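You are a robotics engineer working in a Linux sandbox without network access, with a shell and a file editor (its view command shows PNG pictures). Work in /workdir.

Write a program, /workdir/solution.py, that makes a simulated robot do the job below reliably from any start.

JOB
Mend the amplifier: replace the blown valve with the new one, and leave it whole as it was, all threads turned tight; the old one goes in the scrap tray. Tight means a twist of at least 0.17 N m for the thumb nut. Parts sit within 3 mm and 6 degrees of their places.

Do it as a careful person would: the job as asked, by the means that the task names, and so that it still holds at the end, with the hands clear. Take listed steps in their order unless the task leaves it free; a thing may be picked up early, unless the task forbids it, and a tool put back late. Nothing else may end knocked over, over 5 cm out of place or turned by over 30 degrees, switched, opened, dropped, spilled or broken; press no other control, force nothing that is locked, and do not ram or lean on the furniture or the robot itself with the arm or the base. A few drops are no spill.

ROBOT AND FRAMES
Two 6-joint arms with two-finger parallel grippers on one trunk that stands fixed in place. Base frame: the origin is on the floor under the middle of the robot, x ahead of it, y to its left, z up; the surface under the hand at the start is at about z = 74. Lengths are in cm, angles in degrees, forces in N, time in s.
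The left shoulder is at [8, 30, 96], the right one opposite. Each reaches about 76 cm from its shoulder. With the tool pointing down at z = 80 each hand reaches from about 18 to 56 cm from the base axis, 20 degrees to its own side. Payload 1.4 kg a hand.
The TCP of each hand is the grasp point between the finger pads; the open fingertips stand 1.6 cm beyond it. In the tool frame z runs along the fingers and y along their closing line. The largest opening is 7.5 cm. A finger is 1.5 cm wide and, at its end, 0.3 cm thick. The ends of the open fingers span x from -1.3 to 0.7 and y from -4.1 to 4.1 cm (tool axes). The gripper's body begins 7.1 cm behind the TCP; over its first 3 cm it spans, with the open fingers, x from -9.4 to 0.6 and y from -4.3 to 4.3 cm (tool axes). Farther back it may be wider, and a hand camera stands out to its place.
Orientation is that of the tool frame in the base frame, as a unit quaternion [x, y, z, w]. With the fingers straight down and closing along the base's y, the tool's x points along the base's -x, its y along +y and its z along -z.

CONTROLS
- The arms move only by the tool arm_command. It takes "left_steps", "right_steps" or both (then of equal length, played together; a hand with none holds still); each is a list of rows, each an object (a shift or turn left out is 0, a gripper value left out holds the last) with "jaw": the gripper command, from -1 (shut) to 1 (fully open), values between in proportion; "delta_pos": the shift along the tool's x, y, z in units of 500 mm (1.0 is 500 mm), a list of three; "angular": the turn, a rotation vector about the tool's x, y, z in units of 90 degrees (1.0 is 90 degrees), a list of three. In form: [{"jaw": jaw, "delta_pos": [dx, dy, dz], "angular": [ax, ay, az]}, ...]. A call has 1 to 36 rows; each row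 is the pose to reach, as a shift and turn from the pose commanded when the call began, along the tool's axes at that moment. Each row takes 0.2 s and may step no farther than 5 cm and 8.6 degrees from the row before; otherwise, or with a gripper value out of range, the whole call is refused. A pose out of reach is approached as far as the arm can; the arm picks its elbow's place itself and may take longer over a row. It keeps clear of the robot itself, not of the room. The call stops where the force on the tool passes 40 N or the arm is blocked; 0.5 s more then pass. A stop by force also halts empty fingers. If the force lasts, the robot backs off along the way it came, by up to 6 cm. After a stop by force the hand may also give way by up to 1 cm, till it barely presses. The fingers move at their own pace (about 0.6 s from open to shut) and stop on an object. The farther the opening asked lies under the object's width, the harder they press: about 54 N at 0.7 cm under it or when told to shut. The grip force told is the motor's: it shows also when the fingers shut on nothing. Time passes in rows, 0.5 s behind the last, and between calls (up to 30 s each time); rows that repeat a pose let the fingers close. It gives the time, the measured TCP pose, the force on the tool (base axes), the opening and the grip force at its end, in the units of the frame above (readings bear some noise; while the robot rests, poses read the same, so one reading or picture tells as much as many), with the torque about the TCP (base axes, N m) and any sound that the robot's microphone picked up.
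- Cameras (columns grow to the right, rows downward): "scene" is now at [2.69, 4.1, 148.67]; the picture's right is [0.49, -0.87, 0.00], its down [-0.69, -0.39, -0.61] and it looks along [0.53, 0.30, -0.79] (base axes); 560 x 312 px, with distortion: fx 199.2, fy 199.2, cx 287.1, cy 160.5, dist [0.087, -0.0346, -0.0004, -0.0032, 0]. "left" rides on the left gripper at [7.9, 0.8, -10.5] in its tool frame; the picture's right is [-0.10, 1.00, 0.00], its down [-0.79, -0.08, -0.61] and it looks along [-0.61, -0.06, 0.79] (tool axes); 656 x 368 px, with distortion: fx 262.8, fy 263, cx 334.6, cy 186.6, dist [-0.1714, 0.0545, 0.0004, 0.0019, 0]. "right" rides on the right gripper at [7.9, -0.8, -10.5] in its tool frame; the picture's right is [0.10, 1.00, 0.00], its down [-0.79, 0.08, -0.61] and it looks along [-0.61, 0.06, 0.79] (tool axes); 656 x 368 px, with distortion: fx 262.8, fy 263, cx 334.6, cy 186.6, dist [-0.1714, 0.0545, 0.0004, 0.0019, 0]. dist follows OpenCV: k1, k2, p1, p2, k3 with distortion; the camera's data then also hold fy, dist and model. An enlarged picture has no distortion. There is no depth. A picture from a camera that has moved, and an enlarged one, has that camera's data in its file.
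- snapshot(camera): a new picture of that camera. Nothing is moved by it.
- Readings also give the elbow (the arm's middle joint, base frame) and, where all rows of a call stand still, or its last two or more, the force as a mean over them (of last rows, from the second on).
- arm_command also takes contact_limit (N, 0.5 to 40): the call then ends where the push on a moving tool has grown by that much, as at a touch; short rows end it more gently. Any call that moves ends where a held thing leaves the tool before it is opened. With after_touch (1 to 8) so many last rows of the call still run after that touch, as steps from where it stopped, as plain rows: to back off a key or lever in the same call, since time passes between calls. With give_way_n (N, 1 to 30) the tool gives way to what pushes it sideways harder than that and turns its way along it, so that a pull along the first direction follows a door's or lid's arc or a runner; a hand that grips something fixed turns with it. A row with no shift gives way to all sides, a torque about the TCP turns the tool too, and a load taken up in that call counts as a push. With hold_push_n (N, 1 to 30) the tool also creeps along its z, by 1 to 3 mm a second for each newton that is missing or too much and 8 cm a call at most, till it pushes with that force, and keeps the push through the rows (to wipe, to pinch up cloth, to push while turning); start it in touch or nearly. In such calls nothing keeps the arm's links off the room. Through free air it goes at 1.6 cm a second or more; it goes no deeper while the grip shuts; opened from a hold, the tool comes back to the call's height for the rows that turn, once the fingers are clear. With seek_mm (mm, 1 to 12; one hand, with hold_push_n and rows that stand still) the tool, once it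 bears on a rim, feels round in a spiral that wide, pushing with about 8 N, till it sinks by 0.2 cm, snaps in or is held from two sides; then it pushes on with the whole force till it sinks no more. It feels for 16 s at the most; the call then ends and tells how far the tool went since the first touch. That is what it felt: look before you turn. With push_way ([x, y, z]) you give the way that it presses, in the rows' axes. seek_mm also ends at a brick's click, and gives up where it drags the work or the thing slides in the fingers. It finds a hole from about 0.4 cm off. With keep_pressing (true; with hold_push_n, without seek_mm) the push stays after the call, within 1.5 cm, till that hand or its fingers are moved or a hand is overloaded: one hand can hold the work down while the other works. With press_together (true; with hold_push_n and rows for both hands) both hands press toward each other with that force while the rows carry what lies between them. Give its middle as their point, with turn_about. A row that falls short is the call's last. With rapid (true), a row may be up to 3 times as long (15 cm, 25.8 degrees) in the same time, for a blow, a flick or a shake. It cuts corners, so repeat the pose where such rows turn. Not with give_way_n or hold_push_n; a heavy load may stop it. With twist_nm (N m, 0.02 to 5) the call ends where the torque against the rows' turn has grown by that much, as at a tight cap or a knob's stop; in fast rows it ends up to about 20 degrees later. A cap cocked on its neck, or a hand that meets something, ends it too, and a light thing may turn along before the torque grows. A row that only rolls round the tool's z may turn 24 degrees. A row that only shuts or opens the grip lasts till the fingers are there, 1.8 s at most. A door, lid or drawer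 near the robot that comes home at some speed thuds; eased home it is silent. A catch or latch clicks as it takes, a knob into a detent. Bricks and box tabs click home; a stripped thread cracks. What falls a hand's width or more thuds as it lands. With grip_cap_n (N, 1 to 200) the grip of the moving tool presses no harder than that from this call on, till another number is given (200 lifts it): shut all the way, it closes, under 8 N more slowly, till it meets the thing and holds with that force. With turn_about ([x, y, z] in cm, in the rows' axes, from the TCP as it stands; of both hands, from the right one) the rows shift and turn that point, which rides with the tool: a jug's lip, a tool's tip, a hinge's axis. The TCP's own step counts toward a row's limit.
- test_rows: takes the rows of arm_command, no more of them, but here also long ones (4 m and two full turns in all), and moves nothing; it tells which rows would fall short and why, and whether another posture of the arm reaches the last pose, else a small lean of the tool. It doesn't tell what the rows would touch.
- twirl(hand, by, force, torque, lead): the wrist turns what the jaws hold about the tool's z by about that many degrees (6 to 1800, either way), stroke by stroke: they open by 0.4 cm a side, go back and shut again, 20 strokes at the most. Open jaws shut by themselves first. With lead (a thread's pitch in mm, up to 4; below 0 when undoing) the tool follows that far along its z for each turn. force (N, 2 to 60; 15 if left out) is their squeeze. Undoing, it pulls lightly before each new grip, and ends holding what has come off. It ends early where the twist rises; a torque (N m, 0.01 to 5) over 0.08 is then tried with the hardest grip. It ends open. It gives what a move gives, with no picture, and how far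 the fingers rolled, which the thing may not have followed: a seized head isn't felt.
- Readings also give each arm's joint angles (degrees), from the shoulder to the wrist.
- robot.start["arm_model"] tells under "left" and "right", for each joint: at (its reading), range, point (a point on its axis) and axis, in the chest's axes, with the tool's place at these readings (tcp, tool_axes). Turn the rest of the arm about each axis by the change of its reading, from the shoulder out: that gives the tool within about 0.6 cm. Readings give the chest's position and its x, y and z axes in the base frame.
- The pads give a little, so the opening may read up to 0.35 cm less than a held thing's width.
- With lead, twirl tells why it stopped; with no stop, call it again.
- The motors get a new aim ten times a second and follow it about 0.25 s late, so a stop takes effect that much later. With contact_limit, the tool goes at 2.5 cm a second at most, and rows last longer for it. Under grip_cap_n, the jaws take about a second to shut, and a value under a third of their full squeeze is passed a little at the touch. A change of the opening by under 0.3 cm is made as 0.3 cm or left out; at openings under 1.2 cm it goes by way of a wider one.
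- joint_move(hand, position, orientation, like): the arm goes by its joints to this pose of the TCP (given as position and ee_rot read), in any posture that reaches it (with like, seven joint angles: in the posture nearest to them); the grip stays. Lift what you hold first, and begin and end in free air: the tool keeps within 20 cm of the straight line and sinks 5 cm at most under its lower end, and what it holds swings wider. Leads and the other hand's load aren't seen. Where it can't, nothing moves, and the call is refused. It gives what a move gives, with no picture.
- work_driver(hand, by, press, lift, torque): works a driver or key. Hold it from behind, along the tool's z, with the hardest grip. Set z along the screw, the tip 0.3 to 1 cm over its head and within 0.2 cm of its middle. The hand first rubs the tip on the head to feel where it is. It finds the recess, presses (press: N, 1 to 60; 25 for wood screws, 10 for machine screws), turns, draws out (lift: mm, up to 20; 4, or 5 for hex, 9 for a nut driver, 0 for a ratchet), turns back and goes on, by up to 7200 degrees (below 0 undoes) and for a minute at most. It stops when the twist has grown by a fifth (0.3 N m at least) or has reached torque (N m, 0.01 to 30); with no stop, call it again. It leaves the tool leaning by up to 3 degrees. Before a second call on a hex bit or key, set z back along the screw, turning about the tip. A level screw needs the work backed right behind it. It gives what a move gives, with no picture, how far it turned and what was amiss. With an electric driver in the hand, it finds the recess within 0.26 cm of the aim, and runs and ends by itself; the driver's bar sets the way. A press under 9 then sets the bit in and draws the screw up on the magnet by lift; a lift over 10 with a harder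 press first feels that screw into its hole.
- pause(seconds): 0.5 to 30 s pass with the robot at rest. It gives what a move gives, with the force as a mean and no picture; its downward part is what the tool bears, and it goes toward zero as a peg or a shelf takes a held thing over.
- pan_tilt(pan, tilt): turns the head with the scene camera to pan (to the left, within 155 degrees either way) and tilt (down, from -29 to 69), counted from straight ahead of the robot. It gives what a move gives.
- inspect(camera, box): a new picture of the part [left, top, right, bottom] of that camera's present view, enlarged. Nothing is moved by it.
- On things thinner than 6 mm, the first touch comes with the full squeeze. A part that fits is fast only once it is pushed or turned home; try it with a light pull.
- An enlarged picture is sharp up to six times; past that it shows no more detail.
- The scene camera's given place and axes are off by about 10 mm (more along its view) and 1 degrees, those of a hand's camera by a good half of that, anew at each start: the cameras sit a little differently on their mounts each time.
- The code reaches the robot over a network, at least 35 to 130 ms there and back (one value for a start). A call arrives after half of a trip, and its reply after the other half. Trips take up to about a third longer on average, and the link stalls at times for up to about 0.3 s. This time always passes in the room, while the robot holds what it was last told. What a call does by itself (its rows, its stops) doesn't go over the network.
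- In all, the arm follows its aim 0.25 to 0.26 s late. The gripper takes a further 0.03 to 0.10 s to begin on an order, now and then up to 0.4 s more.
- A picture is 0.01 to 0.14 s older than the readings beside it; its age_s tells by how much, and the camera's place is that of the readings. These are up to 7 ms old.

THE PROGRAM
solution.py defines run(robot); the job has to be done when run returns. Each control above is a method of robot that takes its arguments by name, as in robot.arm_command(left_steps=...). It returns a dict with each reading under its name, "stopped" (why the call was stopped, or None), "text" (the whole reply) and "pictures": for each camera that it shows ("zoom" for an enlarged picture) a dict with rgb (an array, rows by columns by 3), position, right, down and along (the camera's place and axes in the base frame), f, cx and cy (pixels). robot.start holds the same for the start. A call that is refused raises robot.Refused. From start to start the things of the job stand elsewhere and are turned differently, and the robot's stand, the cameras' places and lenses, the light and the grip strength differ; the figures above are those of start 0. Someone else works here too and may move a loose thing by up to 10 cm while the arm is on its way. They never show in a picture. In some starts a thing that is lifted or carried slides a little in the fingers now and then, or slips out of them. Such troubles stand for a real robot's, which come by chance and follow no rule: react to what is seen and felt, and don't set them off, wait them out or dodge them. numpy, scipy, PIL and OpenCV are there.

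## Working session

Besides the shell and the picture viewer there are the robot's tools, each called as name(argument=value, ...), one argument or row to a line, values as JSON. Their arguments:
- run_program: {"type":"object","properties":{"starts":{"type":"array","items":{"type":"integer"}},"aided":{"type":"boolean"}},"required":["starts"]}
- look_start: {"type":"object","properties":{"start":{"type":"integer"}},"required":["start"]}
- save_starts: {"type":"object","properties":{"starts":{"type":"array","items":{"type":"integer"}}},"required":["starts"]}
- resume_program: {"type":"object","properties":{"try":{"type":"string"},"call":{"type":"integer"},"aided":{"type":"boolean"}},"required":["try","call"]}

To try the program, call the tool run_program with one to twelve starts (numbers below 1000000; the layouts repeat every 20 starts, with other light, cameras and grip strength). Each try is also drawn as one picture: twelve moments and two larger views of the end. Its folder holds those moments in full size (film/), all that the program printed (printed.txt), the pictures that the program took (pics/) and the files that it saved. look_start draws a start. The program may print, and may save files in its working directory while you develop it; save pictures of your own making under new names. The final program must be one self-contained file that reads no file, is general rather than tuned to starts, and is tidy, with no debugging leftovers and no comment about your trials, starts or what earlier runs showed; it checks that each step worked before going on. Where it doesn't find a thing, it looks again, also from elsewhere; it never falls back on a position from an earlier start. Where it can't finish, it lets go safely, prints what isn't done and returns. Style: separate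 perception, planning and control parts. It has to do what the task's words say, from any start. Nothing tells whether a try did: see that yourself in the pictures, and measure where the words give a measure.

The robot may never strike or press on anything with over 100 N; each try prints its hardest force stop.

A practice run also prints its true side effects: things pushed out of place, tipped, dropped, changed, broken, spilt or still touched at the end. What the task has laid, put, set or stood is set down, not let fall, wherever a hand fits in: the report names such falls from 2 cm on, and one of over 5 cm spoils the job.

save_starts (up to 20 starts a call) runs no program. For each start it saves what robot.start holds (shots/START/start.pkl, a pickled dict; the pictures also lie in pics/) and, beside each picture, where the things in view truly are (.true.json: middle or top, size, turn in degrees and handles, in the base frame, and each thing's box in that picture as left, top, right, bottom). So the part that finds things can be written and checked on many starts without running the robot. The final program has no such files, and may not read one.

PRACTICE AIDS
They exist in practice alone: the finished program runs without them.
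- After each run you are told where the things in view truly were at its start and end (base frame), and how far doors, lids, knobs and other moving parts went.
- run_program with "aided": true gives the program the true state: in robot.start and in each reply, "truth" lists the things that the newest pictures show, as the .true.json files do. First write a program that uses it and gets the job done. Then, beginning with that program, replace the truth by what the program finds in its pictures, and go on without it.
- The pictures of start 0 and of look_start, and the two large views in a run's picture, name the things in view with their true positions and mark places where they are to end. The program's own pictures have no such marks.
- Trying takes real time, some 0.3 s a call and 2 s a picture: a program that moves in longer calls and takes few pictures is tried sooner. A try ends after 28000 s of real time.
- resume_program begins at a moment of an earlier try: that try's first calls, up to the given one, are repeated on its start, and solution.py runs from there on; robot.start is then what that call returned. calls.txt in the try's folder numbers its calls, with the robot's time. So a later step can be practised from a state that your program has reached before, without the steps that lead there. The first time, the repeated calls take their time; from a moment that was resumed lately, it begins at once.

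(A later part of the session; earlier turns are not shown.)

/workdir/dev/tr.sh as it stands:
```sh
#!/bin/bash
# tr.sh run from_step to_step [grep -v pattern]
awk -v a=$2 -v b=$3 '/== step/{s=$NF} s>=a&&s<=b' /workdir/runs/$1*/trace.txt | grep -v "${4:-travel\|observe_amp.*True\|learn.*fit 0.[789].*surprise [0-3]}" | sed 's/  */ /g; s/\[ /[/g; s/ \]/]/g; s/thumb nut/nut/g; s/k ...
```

```bash
cd /workdir/dev; sed -n 315,517p p8_skills.py
```

```text
            arm.settle(backed_off(tool, 2.5), PINCH, 0.2, 1.5, tries=2)
            if trusted or not self.seems_moved(arm.hand, thing):
                break
            arm.move(backed_off(tool, HOVER), step=1.2)
        arm.move(tool, step=0.8)
        if gap(arm.pose, tool)[0] > 0.9:
            raise Trouble(f"something keeps the fingers from the {thing.name}")
        arm.settle(tool, PINCH, 0.1, 1.0, tries=3)
        arm.close(thing.handling.force)
        return True

    def grasp(self, thing, hold, pose):
        """Take hold of a thing, at a pose that differs from its own by a spin at most."""
        arm, handling = self.arms[hold.hand], thing.handling
        tool = pose @ handling.grasps[hold.grasp]
        thing.put(pose, thing.carrier)
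        if not self.pinch(arm, thing, tool, self.planner.opening(arm.hand, thing, tool)):
            return False
        if not arm.grips(handling.width):
            raise Trouble(f"the fingers missed the {thing.name}")
        thing.grasp = hold.grasp
        return True

    def roll_nearer(self, valve, rake):
        """Lay shut fingers on a valve and draw them back. It rolls along half as far as they go."""
        arm, planned = self.engage(rake.hand), rake.tool
        self.travel(arm, raised(planned, HOVER), 0)
        self.sight(valve, arm.hand)
        rake = self.planner.rake(valve)
        if rake is None or (np.array(gap(planned, rake.tool)) > (3.5, 25)).any():
            return
        arm.move(raised(rake.tool, 1.5), step=0.8)
        arm.settle(raised(rake.tool, 1.5), FINGERTIP, 0.3, 3, tries=2)
        arm.droop += arm.give(rake.tool, apply(rake.tool, FINGERTIP), 2.0)
        arm.move(rake.tool, step=0.4, rest=2)
        start = apply(arm.pose, FINGERTIP)
        beyond = min((start - valve.middle()) @ rake.out, 3.0)
        arm.move(shift(-2 * max(beyond - 0.3, 0) * rake.out) @ rake.tool, step=0.25, rest=2)
        valve.put(shift((apply(arm.pose, FINGERTIP) - start) @ rake.out / 2 * rake.out) @ valve.pose)
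        arm.droop = np.zeros(6)
        arm.move(raised(arm.pose, HOVER), step=0.6)
        self.sight(valve, arm.hand)

    def rescue(self, thing):
        """Take a thing just as it lies, or as it sits in the hand, and leave it handier."""
        plan = self.planner.rescue(thing)
        if thing.handling is VALVE_HANDLING and thing.carrier is None and (plan is None or plan[0].cost > 68):
            rake = self.planner.rake(thing)
            if rake:
                self.roll_nearer(thing, rake)
                return
        rescue, pose = required(plan, f"get at the {thing.name}")
        arm, height = self.arms[rescue.hand], clearing(self.world, thing)
        if thing.carrier is None:
            if not self.pinch(arm, thing, rescue.tool, rescue.opening):
                return
            if not arm.grips(thing.handling.width + 0.3, 0.8):
                raise Trouble(f"the fingers missed the {thing.name}")
            thing.put(arm.pose @ inverse(rescue.grasp), arm)
            thing.grasp, thing.bias, arm.droop = None, np.eye(4), np.zeros(6)
            self.raise_clear(arm, thing, arm.pose, height)
        self.travel(arm, raised(pose @ inverse(thing.offset), HOVER))
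        self.sight_load(arm, thing)
        self.set_down(arm, thing, raised(pose, TABLE + 0.3 - thing.bottom(pose)))
        if len(thing.slopes) > 1:
            self.look_closely(thing)
        if not thing.known:
            raise Trouble(f"the {thing.name} has rolled away")

    def learn_bias(self, arm, part):
        """A gripped part on its seat is at a known place, which shows how its fit errs."""
        part.bias = np.eye(4)
        if self.sight_amplifier(arm.hand):
            fit = self.world.fit_gripped(self.picture_of(arm.hand, part, margin=25), part, 0.25, 2.5)
            if fit.support > 0.6 and np.linalg.norm(part.middle(fit.pose) - part.middle()) < 0.6:
                part.bias = inverse(arm.pose) @ fit.pose @ inverse(part.pose) @ arm.pose

    def take_over(self, arm, thing, pose=None):
        """Note that a thing now rides with a hand, whose pads have centred and squared it."""
        grasp = shift(-PINCH) @ inverse(thing.handling.grasps[thing.grasp])
        slip = shift(-PINCH) @ inverse(arm.pose) @ (thing.pose if pose is None else pose) @ inverse(grasp)
        x, _, z, _, swing, _ = to_twist(slip)
        thing.put(arm.pose @ shift(PINCH) @ from_twist([x, 0, z, 0, swing, 0]) @ grasp, arm)

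    def raise_clear(self, arm, thing, tool, height):
        """Raise a gripped thing in stages to a height over a tool pose. If it sticks, leave it."""
        for rise in (*np.arange(2.5, height - 1, 3), height):
            arm.move(raised(tool, max(rise, arm.pose[2, 3] - tool[2, 3])), step=1.2 if rise > 3 else 0.6)
            if arm.pose[2, 3] < tool[2, 3] + rise - 3:
                arm.move(tool, step=0.6)
                self.release(arm, thing)
                thing.lose()
                raise Trouble(f"the {thing.name} sticks")
        arm.settle(raised(tool, height), PINCH, 0.8, 5, tries=1)

    def lift(self, arm, thing):
        """Take a gripped thing straight up off the table or the amplifier."""
        tool, height = arm.pose, clearing(self.world, thing)
        arm.droop = np.zeros(6)
        if thing.handling.snaps and self.world.near_seat(thing, thing.pose, 2):
            for rise in (1.2, 2.0, 2.8, 3.6):
                arm.move(raised(tool, rise), step=0.4, rest=1)
                if arm.pose[2, 3] > tool[2, 3] + 0.4 + 0.3 * rise:
                    break
            else:
                arm.relax()
                raise Trouble(f"the {thing.name} does not come out")
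        self.take_over(arm, thing, arm.pose @ inverse(tool) @ thing.pose)
        self.raise_clear(arm, thing, tool, height)
        if not arm.grips(thing.handling.width):
            raise Trouble(f"the {thing.name} did not come along")

    def hand_over(self, valve, giving, taking):
        giver, taker = self.arms[giving.hand], self.arms[taking.hand]
        grasp, back = VALVE_HANDLING.grasps[taking.grasp], shift(0, 0, -HandOvers.BACK)
        self.sight_load(giver, valve)
        pose, spin = required(self.planner.hand_over(valve, giving, taking), f"pass the {valve.name} across")
        self.travel(giver, pose @ inverse(valve.offset))
        self.travel(taker, valve.pose @ spin @ grasp @ back, VALVE_HANDLING.opening + 0.4)
        view = self.picture_of(taker.hand, valve, margin=30)
        doubt = self.calibration.camera_doubt(view) + spread(shift(valve.middle()), 0.35, 2)
        fit = fit_body([view], valve.pose, valve.solids, doubt, self.world.surroundings(view, valve), spacing=5)
        pose = (fit.pose if fit.support > 0.6 else valve.pose) @ spin
        taker.move(pose @ grasp @ shift(0, 0, -3), step=1.2)
        taker.settle(pose @ grasp @ shift(0, 0, -3), PINCH, 0.15, 1.5, tries=2)
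        taker.move(pose @ grasp, step=0.8)
        taker.settle(pose @ grasp, PINCH, 0.12, 1.5, tries=2)
        taker.close(VALVE_HANDLING.force)
        if not taker.grips(VALVE_HANDLING.width):
            raise Trouble(f"the {taker.hand} hand missed the {valve.name}")
        valve.grasp, valve.bias = taking.grasp, np.eye(4)
        self.take_over(taker, valve, pose)
        giver.open(VALVE_HANDLING.opening)
        giver.move(giver.pose @ back, step=1.2)
        if not taker.grips(VALVE_HANDLING.width):
            raise Trouble(f"the {valve.name} slipped")

    def bring(self, thing, place, liked=None):
        """Get a thing into a hand that can put it at a place. Returns that arm and the pose."""
        for _ in range(16):
            self.locate(thing)
            usual = thing.carrier not in self.arms.values() or thing.grasp is not None
            plan = self.planner.transfer(thing, place(), liked=liked) if usual else None
            if plan is None and not self.world.fitted(thing):
                self.rescue(thing)
                continue
            arm = self.arms[required(plan, f"move the {thing.name}").holds[0].hand]
            if thing.carrier is arm and len(plan.holds) == 1:
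                return self.engage(arm.hand), plan.end
            if thing.carrier is arm:
                self.hand_over(thing, *plan.holds[:2])
            elif self.grasp(thing, plan.holds[0], plan.start):
                if self.world.fitted(thing):
                    self.learn_bias(arm, thing)
                self.lift(arm, thing)
        raise Trouble(f"cannot get the {thing.name} in hand")

    def release(self, arm, thing, carrier=None):
        """Let go of a thing where it stands and raise the hand clear of it."""
        arm.relax()
        thing.put(thing.pose, carrier)
        arm.open(thing.handling.opening)
        arm.move(backed_off(arm.pose, HOVER), step=1.2)

    def set_down(self, arm, thing, pose):
        """Lower a thing from just above its place till it is borne, and let go."""
        tool = pose @ inverse(thing.offset)
        arm.move(raised(tool, 1.2), step=1.2)
        lag = arm.pose[2, 3] - tool[2, 3] - 1.2
        if lag > 0.9:
            raise Trouble(f"something lies where the {thing.name} was to go")
        for depth in (0.55, 1.1, 1.7, 2.3):
            arm.move(raised(tool, -depth - lag), step=0.4, rest=1)
            if arm.pose[2, 3] - tool[2, 3] + depth > 0.35:
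                self.release(arm, thing)
                thing.come_to_rest()
                return
        raise Trouble(f"nothing bears the {thing.name}")

    def mate(self, arm, part, pose, bottom=0.0):
        """Feel a part down onto its seat, or to `bottom` above it. The hand keeps its grip."""
        handling, fitting = part.handling, Fitting(arm, self.world.chassis, part, pose)
        self.travel(arm, fitting.tool(handling.lift))
        self.need_amplifier(arm)
        self.sight_load(arm, part)
        arm.move(fitting.tool(handling.lift), step=1)
        for catch, following in zip((None, *handling.catches), (*handling.catches, None)):
            if following is None:
                fitting.lower(bottom - 0.6, (bottom + catch) / 2)
                break
            fitting.lower(following + 0.4, following + 1.0)
            if not fitting.guided and (catch is None or catch - following > 5):
                self.sight_amplifier(arm.hand)
                fitting.line_up(following + 0.4)
        if handling.slides:
            fitting.wiggle(bottom - 0.6, 0.3)
        arm.relax()
        part.put(self.world.chassis.pose @ shift(0, 0, bottom) @ fitting.seat, self.world.chassis)

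    def press_home(self, arm, part):
        """Push a gripped part down till it snaps in, or at least withstands a light pull."""
        tool, foot, self.rig.sounds = arm.pose, part.pose[:3, 3], ""
        arm.close(40)
```

```bash
cd /workdir/dev; cat p5_control.py
```

```text
# =============================================================================
# Control: the robot's calls, and moves to true poses
# =============================================================================

class Trouble(Exception):
    """A step did not work."""


class Rig:
    """The robot, its latest readings and its cameras."""

    def __init__(self, robot):
        self.robot, self.readings = robot, dict(robot.start)
        self.lenses, self.sounds = dict(robot.start["pictures"]), ""
        self.calibration = Calibration()
        self.arms = {hand: Arm(self, hand) for hand in HANDS}

    def call(self, name, **arguments):
        before = {hand: arm.joints for hand, arm in self.arms.items()}
        try:
            reply = getattr(self.robot, name)(**arguments)
        except self.robot.Refused as refusal:
            raise Trouble(f"the robot refused {name}: {refusal}") from refusal
        self.readings.update(reply)
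        self.sounds += str(reply.get("heard") or "")
        for hand, arm in self.arms.items():
            if np.abs(arm.joints - before[hand]).max() > 0.15:
                self.calibration.arm_moved(hand, arm.joints - before[hand])
        return reply

    def place_view(self, view):
        view.pose = self.calibration.true_camera(view.camera, view.reported, view.joints)
        return view

    def camera(self, camera):
        if camera == "scene":
            return self.calibration.true_camera(camera, camera_pose(self.lenses[camera]), None)
        return self.arms[camera].pose @ self.calibration.mount[camera]

    def picture(self, camera, points=None, margin=8):
        """A view of the whole field, or enlarged to some base-frame points."""
        lens = self.lenses[camera]
        size = np.array(lens["rgb"].shape[1::-1], float)
        low, high = np.zeros(2), size
        if points is not None:
            local = apply(inverse(self.camera(camera)), points)
            flat = np.clip(local[:, :2] / np.maximum(local[:, 2:], 1), -1.5, 1.5)
            k1, k2 = lens.get("dist", (0, 0))[:2]
            square = (flat ** 2).sum(1, keepdims=True)
            pixels = lens["f"] * flat * (1 + k1 * square + k2 * square ** 2) + [lens["cx"], lens["cy"]]
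            low, high = np.clip(pixels.min(0) - margin, 0, size), np.clip(pixels.max(0) + margin, 0, size)
            half = size * np.clip(((high - low) / size).max(), 1 / 6, 1) / 2
            middle = np.clip((low + high) / 2, half, size - half)
            low, high = middle - half, middle + half
        picture = self.call("inspect", camera=camera, box=[int(v) for v in np.rint(np.r_[low, high])])["pictures"]["zoom"]
        view = View(picture)
        view.camera, view.joints = camera, self.arms[camera].joints if camera in HANDS else None
        return self.place_view(view)

    def overview(self, pan):
        """Turn the head and take a picture of its whole field."""
        self.call("pan_tilt", pan=pan, tilt=57.0)
        self.lenses["scene"] = self.call("snapshot", camera="scene")["pictures"]["scene"]
        return self.picture("scene")


class Arm:
    """One arm. Poses given to it are true ones; `aim` is what its motors were last told."""

    OPEN = 7.5
    STIFFNESS = np.array([80, 80, 80, 10, 10, 10])  # N m per radian

    def __init__(self, rig, hand):
        self.rig, self.hand = rig, hand
        self.aim = self.read
        self.droop = np.zeros(6)

    def reading(self, name):
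        return np.array(self.rig.readings[f"{self.hand}_{name}"], float)

    @property
    def read(self):
        return shift(self.reading("position")) @ turn(Rotation.from_quat(self.reading("ee_rot")).as_rotvec())

    @property
    def joints(self):
        q, side = self.reading("joint angles"), SIDE[self.hand]
        return np.array([-side * q[0], q[1], q[3], q[4], side * (q[5] - 90), -side * q[6]])

    @property
    def true_joints(self):
        return self.joints + self.rig.calibration.joint_errors(self.hand)

    @property
    def pose(self):
        return self.rig.calibration.true_tool(self.hand, self.read, self.joints)

    @property
    def opening(self):
        return float(self.reading("width"))

    def aim_for(self, pose):
        return self.aim_at(self.rig.calibration.joints_for(self.hand, pose) + self.droop)

    def aim_at(self, joints):
        return arm_frames(self.hand, np.clip(joints, JOINT_RANGE[:, 0] + 0.5, JOINT_RANGE[:, 1] - 0.5))[-1]

    def play(self, aims, opening=None, expected="torque grew", **options):
        """Send motor poses as rows. Returns False if the expected kind of stop ended them."""
        for first in range(0, len(aims), 36):
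            rows = []
            for aim in aims[first:first + 36]:
                twist = to_twist(inverse(self.aim) @ aim)
                rows.append({"delta_pos": (twist[:3] / 50).tolist(), "angular": (twist[3:] * 2 / np.pi).tolist()})
                if opening is not None:
                    rows[-1]["jaw"] = float(np.clip(2 * opening / self.OPEN - 1, -1, 1))
            reply = self.rig.call("arm_command", **{self.hand + "_steps": rows}, **options)
            self.aim = self.read if reply["stopped"] or "out of reach" in reply["text"] else aim
            if expected in str(reply["stopped"]):
                return False
            if reply["stopped"]:
                raise Trouble(f"the {self.hand} arm was stopped ({reply['stopped']})")
        return True

    def follow(self, poses, step=3.5, opening=None, rest=0, **options):
        """Go through true poses on straight lines, at most `step` cm a row."""
        aims, last = [], self.aim
        for pose in poses:
            goal = self.aim_for(pose)
            twist = to_twist(inverse(last) @ goal)
            distance, angle = gap(last, goal)
            count = max(1, int(np.ceil(max(distance / step, angle / 8.2))))
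            aims += [last @ from_twist(twist * (i + 1) / count) for i in range(count)]
            last = goal
        self.play(aims + aims[-1:] * rest, opening, **options)

    def move(self, pose, **options):
        self.follow([pose], **options)

    def trim(self, pose, gain):
        """Learn from how far the joints have stayed short of a pose that they were told."""
        calibration = self.rig.calibration
        goal, told = calibration.joints_for(self.hand, pose), solve_arm(self.hand, self.aim)[0]
        self.droop = np.clip(told - goal + gain * (goal - calibration.joints_for(self.hand, self.pose)), -3, 3)

    def settle(self, pose, point=(0, 0, 0), distance=0.07, angle=0.5, tries=5):
        """Nudge the joints against their friction till a point of the tool is where `pose` has it."""
        for _ in range(tries):
            near = np.linalg.norm(apply(self.pose, point) - apply(pose, point)) < distance
            if near and gap(self.pose, pose)[1] < angle or self.reading("contact_force")[2] > 10:
                return
            self.trim(pose, 0.9)
            self.play([self.aim_for(pose)])

    def relax(self):
        """Stop pressing on whatever the hand touches."""
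        self.droop = np.zeros(6)
        self.move(self.pose, step=0.5)

    def give(self, pose, point, force):
        """The degrees by which the joints give when the tool presses down with a force at a base-frame point."""
        joints = self.rig.calibration.joints_for(self.hand, pose)
        torques = joint_twists(self.hand, joints).T @ np.r_[-force * UP, np.cross(point, -force * UP)] / 100
        return np.degrees(torques / self.STIFFNESS)

    def push(self, pose, point, force):
        """Press down with a force at a base-frame point, without letting the tool leave `pose`."""
        pressed = self.rig.calibration.joints_for(self.hand, pose) + self.give(pose, point, force)
        told = np.linspace(solve_arm(self.hand, self.aim)[0], pressed, 5)
        self.play([self.aim_at(joints) for joints in told[[1, 2, 3, 4, 4, 4]]], expected="blocked")

    def close(self, force):
        self.play([self.aim], 0, grip_cap_n=force)

    def open(self, opening):
        """Open the fingers, and wait till they have let go."""
        for _ in range(3):
            self.play([self.aim], opening)
            if self.opening > opening - 0.45:
                return
        raise Trouble(f"the {self.hand} hand does not open")

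    def grips(self, width, slack=0.5):
        return abs(self.opening - width) < slack and self.reading("gripper_force") > 4
```

```bash
cd /workdir/dev; W=200 ./tr.sh 040_start136 9 10 | head -150
```

```text
 339 548.7 == step 9
 339 548.7 fit_part(bar)
 339 548.7 bring(bar, ., l13)
 339 548.7 transfer(bar, .) -> l13 cost 0.6 
 339 548.7 grasp(bar, l13, @[29.9 37.7 74.])
 341 554.5 fit_resting(view341, bar, @[29.9 37.7 74.], 0.60, 4) -> fit 0.98/155 
 341 554.5 sight(bar, left) -> bar at [29.8 37.7 74.44] err [-1.1 -0.2 0.04] tilt 0.5/0 
 344 556.6 fit_resting(view344, bar, @[29.8 37.7 74.], 0.60, 4) -> fit 0.98/145 
 344 556.6 seems_moved(left, bar) -> False bar at [29.8 37.7 74.44] err [-1.1 -0.2 0.04] tilt 0.5/0 
 347 560.6 close 35 width 1.71 grip 34.5
 347 560.6 -> True bar at [29.8 37.7 74.44] err [-0.9 -0.2 0.04] tilt 0.5/0 
 347 560.6 lift(left, bar)
 349 563.3 raise_clear bar 4.5 lags [0.13 0.2]
 349 563.3 -> bar at [29.66 37.68 78.73] err [-0.94 -0.22 0.13] tilt 1.0/1 
 349 563.3 transfer(bar, .) -> l13 cost 3.9 
 349 563.3 mate(left, bar, @[42.7 29.5 88.1])
 352 567.7 fit_gripped(view352, bar, 0.25, 2.50) -> fit 0.93/97 
 352 567.7 sight_load(left, bar) -> bar at [42.56 29.59 93.5] err [-0.64 -0.41 -0.1] tilt 0.2/1 
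 354 570.5 lower (3.50,4.10) -> [-0.08 0.02 3.92] F [1. -0.6 0.3] [([43.3, 30.0, 92.6], 1)]
 358 574.6 lower (2.20,2.80) -> [-0.07 -0.03 2.25] F [-0.1 1.5 0.9] [([43.3, 30.0, 90.9], 1)]
 360 581.3 wiggle (1.21,0.50,0) -> [0.1 0. 1.66] F [-2.6 1.7 2.6] [([43.4, 29.9, 90.4], 1)]
 360 581.3 missed([-0.07 -0.03], [0.1 0.]) -> None 
 362 584.6 missed([0.08 -0.07], [0.07 -0.05]) -> None 
 365 593.1 wiggle (1.16,0.74,1) -> [0.08 -0.08 1.61] F [-3.7 0.8 1.4] [([43.3, 29.9, 90.4], 1)]
 365 593.1 missed([0.04 -0.07], [0.08 -0.08]) -> None 
 367 596.4 missed([0.09 -0.09], [0.09 -0.07]) -> None 
 369 599.9 !! TROUBLE the robot refused arm_command: row 3 steps farther than a row can; nothing moved
 369 599.9 recover(bar)
 369 599.9 back_off()
 371 602.5 survey((amplifier), ())
 379 610.0 fit_part(bar)
 379 610.0 bring(bar, ., l13)
 379 610.0 transfer(bar, .) -> l13 cost 1.7 
 379 610.0 mate(left, bar, @[42.7 29.5 88.1])
 382 615.5 fit_gripped(view382, bar, 0.25, 2.50) -> fit 0.93/96 
 382 615.5 sight_load(left, bar) -> bar at [42.71 29.7 93.58] err [-0.59 -0.5 -0.02] tilt 0.3/1 
 384 618.2 lower (3.50,4.10) -> [-0.15 -0.09 3.79] F [-0.5 1.2 0.4] [([43.2, 30.0, 92.4], 1)]
 388 622.5 lower (2.20,2.80) -> [-0.07 -0.1 2.24] F [2.4 0.3 0.9] [([43.2, 29.9, 90.8], 1)]
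 390 629.2 wiggle (1.29,0.50,0) -> [0.05 0. 1.72] F [0.5 0.9 3.9] [([43.3, 29.9, 90.4], 1)]
 390 629.2 missed([-0.07 -0.1], [0.05 0.]) -> None 
 392 632.5 missed([-0.13 -0.04], [0.02 0.01]) -> None 
 395 641.0 wiggle (1.22,0.74,1) -> [0.08 -0.07 1.68] F [-3.6 0.1 0.8] [([43.3, 29.9, 90.4], 1)]
 395 641.0 missed([0. -0.02], [0.08 -0.07]) -> None 
 397 644.3 missed([0.03 -0.04], [0.06 0.02]) -> None 
 399 647.8 !! TROUBLE the robot refused arm_command: row 3 steps farther than a row can; nothing moved
 399 647.8 recover(bar)
 399 647.8 back_off()
 401 650.4 survey((amplifier), ())
 409 657.9 fit_part(bar)
 409 657.9 bring(bar, ., l13)
 409 657.9 transfer(bar, .) -> l13 cost 0.9 
 409 657.9 mate(left, bar, @[42.7 29.5 88.1])
 412 663.5 fit_gripped(view412, bar, 0.25, 2.50) -> fit 0.95/96 
 412 663.5 sight_load(left, bar) -> bar at [42.7 29.62 93.73] err [-0.6 -0.48 -0.07] tilt 0.5/1 
 414 666.0 lower (3.50,4.10) -> [-0.09 -0.03 3.96] F [-2.3 -0.9 -0.2] [([43.2, 30.0, 92.6], 1)]
 418 670.2 lower (2.20,2.80) -> [-0.04 -0.04 2.34] F [-0.4 0.6 1.4] [([43.2, 30.0, 91.0], 1)]
 420 673.5 lower (-0.60,0.90) -> [-0.08 0.02 -0.09] F [-0.3 0.9 3.] [([43.3, 30.0, 88.6], 1)]
 421 678.5 wiggle (-0.60,0.30) -> [0.02 -0.02 -0.12] F [-1.5 1.8 3.4] [([43.3, 29.9, 88.6], 1)]
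 422 679.5 -> bar at [42.67 29.48 88.54] err [-0.63 -0.42 -0.06] tilt 0.0/1 
 425 682.8 release(left, bar, amplifier) -> bar at [42.67 29.48 88.54] err [-0.63 -0.42 -0.06] tilt 0.0/0 
 425 682.8 check_seated(left, bar)
 427 682.8 fit_seated(view427, bar) -> fit 0.97/150 
 427 682.8 == step 10
 427 682.8 fit_part(cage)
 427 682.8 bring(cage, ., l14)
 427 682.8 transfer(cage, .) -> l14 cost -3.1 
 427 682.8 grasp(cage, l14, @[34. 20. 74.1])
 429 687.4 fit_resting(view429, cage, @[34. 20. 74.1], 0.60, 4) -> fit 0.83/469 
 429 687.4 sight(cage, left) -> cage at [33.9 19.94 80.4] err [-0.4 -0.46 0.1] tilt 0.5/0 
 432 689.9 fit_resting(view432, cage, @[34. 19.9 74.1], 0.60, 4) -> fit 0.83/591 
 432 689.9 seems_moved(left, cage) -> False cage at [33.9 19.94 80.4] err [-0.4 -0.46 0.1] tilt 0.5/0 
 437 695.8 close 200 width 4.75 grip 58.9
 437 695.8 -> True cage at [33.9 19.94 80.4] err [-0.4 -0.46 0.1] tilt 0.5/0 
 437 695.8 lift(left, cage)
 440 699.3 raise_clear cage 4.5 lags [0.65 0.59]
 440 699.3 -> cage at [33.64 19.92 84.82] err [-0.26 -0.48 0.22] tilt 0.2/1 
 440 699.3 transfer(cage, .) -> l14 cost 2.2 
 440 699.3 mate(left, cage, @[42.7 29.5 79.3])
 443 703.4 fit_gripped(view443, cage, 0.25, 2.50) -> fit 0.84/711 
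 443 703.4 sight_load(left, cage) -> cage at [41.55 29.19 98.48] err [-0.55 -0.41 -0.02] tilt 2.6/3 
 446 707.8 lower (10.00,10.60) -> [-0.2 -0.41 9.82] F [0.8 0. -1.9] [([42.8, 29.9, 95.4], 1)]
 455 719.2 lower (2.00,2.60) -> [0.05 0.1 2.13] F [-0.4 0.1 -0.2] [([43.2, 30.0, 87.7], 0)]
 460 725.6 lower (-0.60,0.80) -> [0.12 0.27 0.07] F [1.5 -1. 3.9] [([43.4, 29.9, 85.8], 0)]
 461 730.6 wiggle (-0.60,0.30) -> [0.01 0.28 0.03] F [-2.9 -0.5 2.3] [([43.3, 29.9, 85.7], 0)]
 462 731.7 -> cage at [42.73 29.52 85.66] err [-0.57 -0.38 -0.04] tilt 0.0/0 
 465 735.0 release(left, cage, amplifier) -> cage at [42.73 29.52 85.66] err [-0.57 -0.38 -0.04] tilt 0.0/0 
 465 735.0 check_seated(left, cage)
 467 735.0 fit_seated(view467, cage) -> fit 0.79/479 
```

```bash
cd /workdir/dev; cat p3_models.py; grep -n "class Handling" -A60 p7_plan.py | head -130
```

```text
# =============================================================================
# Perception: shapes of the parts. The amplifier's frame stands on the table under
# the middle socket, x along the row of valves, y toward the back.
# =============================================================================

TABLE = 74.0
DECK, SOCKET_TOP = 5.4, 6.85
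STUD_X, STUD_TOP = 6.8, 17.3
NUT_RADIUS, NUT_HEIGHT, COLLAR = 1.23, 1.3, 0.3
CAGE_HEIGHT, HANDLE_HEIGHT = 10.6, 2.0
SHIELD_HEIGHT = 8.8
BAR_HEIGHT = 0.8

CHASSIS = [
    box((-12, 12), (-4.02, 11.57), (0.56, DECK), "cream", 1, 0.3),
    box((-10.18, -3.02), (6.4, 9.16), (DECK, 11), "slate"),
    box((3.82, 9.8), (6.4, 9.16), (DECK, 11), "slate"),
    box((-9.45, -3.75), (4.8, 10.6), (6.1, 10.18), "slate", 0.6, 0.5),
    box((4.6, 9.12), (4.8, 10.6), (6.1, 10.18), "slate", 0.6, 0.5),
    Cylinder(0.3, 7.77, 1.37, DECK, 10.6, "steel", 0.5),
    Cylinder(0, 0, 1.63, DECK, SOCKET_TOP, "china", 0.5),
    disc(0, 0, 1.05, SOCKET_TOP, "groove"),
    disc(0, 0, 0.7, SOCKET_TOP + 0.01, "china"),
] + [solid for side in (-1, 1) for solid in (
    Cylinder(side * STUD_X, 0, 0.295, DECK, STUD_TOP - 0.1, "steel"),
    Cylinder(side * 4.2, 0, 1.1, DECK, 6.7, "china", 0.3),
    Cylinder(side * 4.2, 0, 0.9, 6.7, 11.1, "glass", 0))]


def cage_solids():
    x, y, half = 8.23, 2.68, 0.14
    solids = [box((-8.5, 8.5), (-2.8, 2.8), (10.33, CAGE_HEIGHT), "slate"),
              box((-2.39, 2.39), (-0.7, 0.7), (10.3, CAGE_HEIGHT + HANDLE_HEIGHT), "brown", 1, 0.15)]

    def strip(x0, x1, y0, y1, heights, weight):
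        solids.append(box((x0 - half, x1 + half), (y0 - half, y1 + half), heights, "black", weight, creases=False))

    for side in (-1, 1):
        for place in np.linspace(-x, x, 8):
            strip(place, place, side * y, side * y, (0.6, 9.6), 0.4)
        for place in (-1.0, 1.0):
            strip(side * x, side * x, place, place, (0.6, 9.6), 0.4)
        for heights in ((0, 0.6), (9.6, 10.33)):
            strip(-x, x, side * y, side * y, heights, 0.7)
            strip(side * x, side * x, 2 * half - y, y - 2 * half, heights, 0.7)
    return solids


CAGE = cage_solids()
CAGE_BULK = [box((-8.5, 8.5), (-2.8, 2.8), (0, CAGE_HEIGHT), "slate"), CAGE[1]]
NUT = [Cylinder(0, 0, NUT_RADIUS, COLLAR + 0.01, NUT_HEIGHT - 0.01, "knurl", 0.3), Cylinder(0, 0, 0.68, 0, COLLAR, "knurl", 0.3),
       disc(0, 0, NUT_RADIUS, NUT_HEIGHT, "brass", 2), disc(0, 0, 0.34, NUT_HEIGHT + 0.01, "knurl", 1.5),
       disc(0, 0, NUT_RADIUS, COLLAR, "brass", 2), disc(0, 0, 0.34, -0.01, "groove", 1.5)]
SHIELD = [Cylinder(0, 0, 2.04, 0, SHIELD_HEIGHT, "red"), disc(0, 0, 1.09, SHIELD_HEIGHT, "maroon")]
BAR = [box((-7.59, 7.59), (-0.89, 0.89), (0, BAR_HEIGHT), "brown")] + [
    disc(x, 0, 0.4, BAR_HEIGHT, "groove") for x in (-STUD_X, STUD_X)]


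def valve_solids(base_colour):
    return [Cylinder(0, 0, 0.98, 0.15, 1.35, "slate", 0.15),
            Cylinder(0, 0, 1.57, 1.35, 2.82, base_colour, 1.5),
            Cylinder(0, 0, 1.43, 2.82, 6.7, "glass", 0.6),
            Cylinder(0, 0, 1.1, 6.7, 7.8, "glass", 0)]


TRAY_FLOOR = 0.4
TRAY = [Hull([(sx * (6.47 - inset - dx), sy * (4.97 - inset - dy), z) for inset, z in ((0, 3), (0.22, 0))
              for dx, dy in ((0, 0.5), (0.5, 0)) for sx in (-1, 1) for sy in (-1, 1)], "blue", creases=False)]
TRAY_BULK = [box((-6.1, 6.1), (-4.6, 4.6), (0, TRAY_FLOOR), "blue")] + [solid for side in (-1, 1) for solid in (
    box((-6.5, 6.5), (side * 4.6, side * 5), (0, 3), "blue"), box((side * 6.1, side * 6.5), (-4.6, 4.6), (0, 3), "blue"))]
STAND = [box((-5.2, 5.2), (-2.5, 2.5), (0, 1.8), "wood", 1, 0.15)] + [disc(x, 0, 1.05, 1.8, "groove") for x in (-2.7, 2.7)]

CAMERA_MOUNT = {hand: frame((7.92, 0.76 * side, -10.5), (-0.6087, -0.0597 * side, 0.7912), (-0.0975 * side, 0.9952, 0))
                for hand, side in SIDE.items()}


def finger_solids(opening):
    """The gripper in its tool frame. Each section is (front x, back x, z, pad, thickness)."""
    solids = [box((-9.4, 0.7), (-opening / 2 - 3.3, opening / 2 + 3.3), (-10, -4.99), "black", 0)]
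    for side in (-1, 1):
        def corners(*points):
            return [(x, side * (opening / 2 - 0.04 + y), z) for x, y, z in points]
        tip = corners((0.72, 0, 1.37), (-0.48, 0, 1.55), (0.72, 0.216, 1.37), (-0.48, 0.216, 1.55))
        knee = corners((0.676, 0.068, -0.97), (-2.75, 0.068, -0.97), (0.676, 0.645, -0.97), (-2.75, 0.3, -0.97))
        root = corners((0.536, 0.433, -5), (-6.42, 0.433, -5), (0.536, 2.463, -5), (-6.42, 0.5, -5))
        solids += [Hull(tip + knee, "black", creases=False), Hull(knee + root, "black", creases=False)]
    return solids


TRUNK = [box((-10, 16.3), (-38, 38), (70, 92), "black", 0)]


def balls(xs, ys, zs, radius):
    """Rows of x, y, z and radius for a lattice of balls."""
    return np.column_stack(combinations(xs, ys, zs, radius))


def cover(solids):
    """A lattice of balls that fills the box around some solids."""
    corners = corners_of(solids)
    low, high = corners.min(0), corners.max(0)
    radius = min(2.1, (high - low).min() / 2)
    counts = np.ceil((high - low - 2 * radius) / (1.5 * radius) - 0.01).astype(int) + 1
    return balls(*map(np.linspace, low + radius, high - radius, counts), 1.2 * radius)


def finger_balls(opening):
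    sections = ((1.2, -0.35, 0.33), (0.5, -0.9, 0.4), (-0.3, -1.6, 0.5), (-1.3, -2.5, 0.7),
                (-2.7, -3.6, 0.95), (-4.3, -5.0, 1.25), (-6.0, -7.0, 1.8))
    return np.vstack([balls(np.linspace(back, 0.7 - 0.9 * radius, 3), side * (opening / 2 + radius - 0.2), z, radius)
                      for z, back, radius in sections for side in (-1, 1)])


LINK_BALLS = {
    1: balls(0, 0, (14, 20, 26), 4.5),
    2: balls(-6, 0, (1, 6, 11, 16, 20), 3.8),
    3: np.vstack([balls(0, 0, 0, 4.3), balls(-3, 0, 3, 3.8)]),
    4: np.vstack([balls((-4.5, -7.5), 0, 0.5, 3.8), balls(-6.5, 0, -3, 3.3)]),
    6: np.vstack([balls((-7.8, -4.4, -1), (-3, 0, 3), -8.6, 2.0), balls(-4.4, 0, (-11.5, -14.5, -17.5), 3.4),
                  balls(-8.5, np.linspace(-3.4, 3.4, 5), -8, 1.3), balls(-8.5, (-3.4, 3.4), -9.4, 1.3),
                  balls(-8, 0, -11.5, 2.0), balls((0, 2, 4, 6), 0, -11.2, 1.0), balls(8.5, 0, -11.3, 2.2)])}


def arm_balls(hand, joints, opening, load=np.zeros((0, 4))):
    """Centres and radii of balls that cover an arm, and a load given in its tool frame."""
    frames = arm_frames(hand, joints)
    groups = [(6, finger_balls(opening)), *LINK_BALLS.items(), (6, load)]
    return (np.concatenate([apply(frames[link], rows[:, :3]) for link, rows in groups], -2),
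            np.concatenate([rows[:, 3] for _, rows in groups]))
37:class Handling:
38-    """How a part is gripped and put on the amplifier."""
39-
40-    grasps: np.ndarray  # tool poses in the part's frame
41-    rescues: np.ndarray  # many more of them, for a part that lies badly
42-    width: float        # between the fingers
43-    force: float        # of the grip
44-    lift: float         # rise that frees it from the amplifier
45-    catches: tuple      # heights over its seat at which it may catch on the way down
46-    capture: float      # how far off it may be and still go on
47-    spins: bool = False  # its turn about its own axis does not matter
48-    snaps: bool = False  # it needs a firm push
49-    slides: float = 0.0  # below this height it may be slid about to find its way
50-
51-    @property
52-    def opening(self):
53-        return self.width + 1.35
54-
55-
56-NUT_HANDLING = Handling(fingertips_at(0.35, 0, np.arange(10, 36, 5)), all_round(0.8, 0, 180, 72),
57-                        2.4, 30, 4.0, (1.3,), 0.12, spins=True)
58-CAGE_HANDLINGS = [Handling(pinch_at(11.9, *combinations((heading - 180, heading), np.arange(-30, 41, 10))),
59-                           all_round(11.9, heading, 55, 2), width, 200, 13.5, (9.6, 1.6), 0.2, slides=3.0)
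60-                  for heading, width in ((90, 4.8), (180, 1.4))]
61-BAR_HANDLING = Handling(fingertips_at(0.18, *combinations((0, 180), np.arange(-20, 36, 5))), all_round(0.6, 0, 55, 2),
62-                        1.75, 35, 5.0, (3.1, 1.8), 0.13, slides=4.0)
63-SHIELD_HANDLING = Handling(pinch_at(7.3, *combinations(np.arange(0, 360, 15), (10, 20, 30))),
64-                           all_round(6.5, 0, 120, 72), 4.05, 30, 13.0, (2.9, 1.45), 0.25, snaps=True)
65-VALVE_HANDLING = Handling(valve_grasps(), all_round((2.1, 4.1, 5.8), 0, 150, 72),
66-                          3.0, 25, 7.5, (1.35,), 0.14, spins=True, snaps=True)
67-HOVER = 4.5
68-
69-
70-@dataclass
71-class Place:
72-    """The poses that a thing may have somewhere, and the rise that takes it clear of there."""
73-
74-    poses: np.ndarray
75-    lift: float = HOVER
76-    costs: np.ndarray = 0.0
77-    steepest: float = 180.0
78-
79-
80-@dataclass
81-class Hold:
82-    """A hand with one of a thing's grasps."""
83-
84-    hand: str
85-    grasp: int
86-
87-
88-@dataclass
89-class Transfer:
90-    """The holds that take a thing from one pose to another, and what that costs."""
91-
92-    holds: list
93-    start: np.ndarray
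94-    end: np.ndarray
95-    cost: float
96-
97-
```

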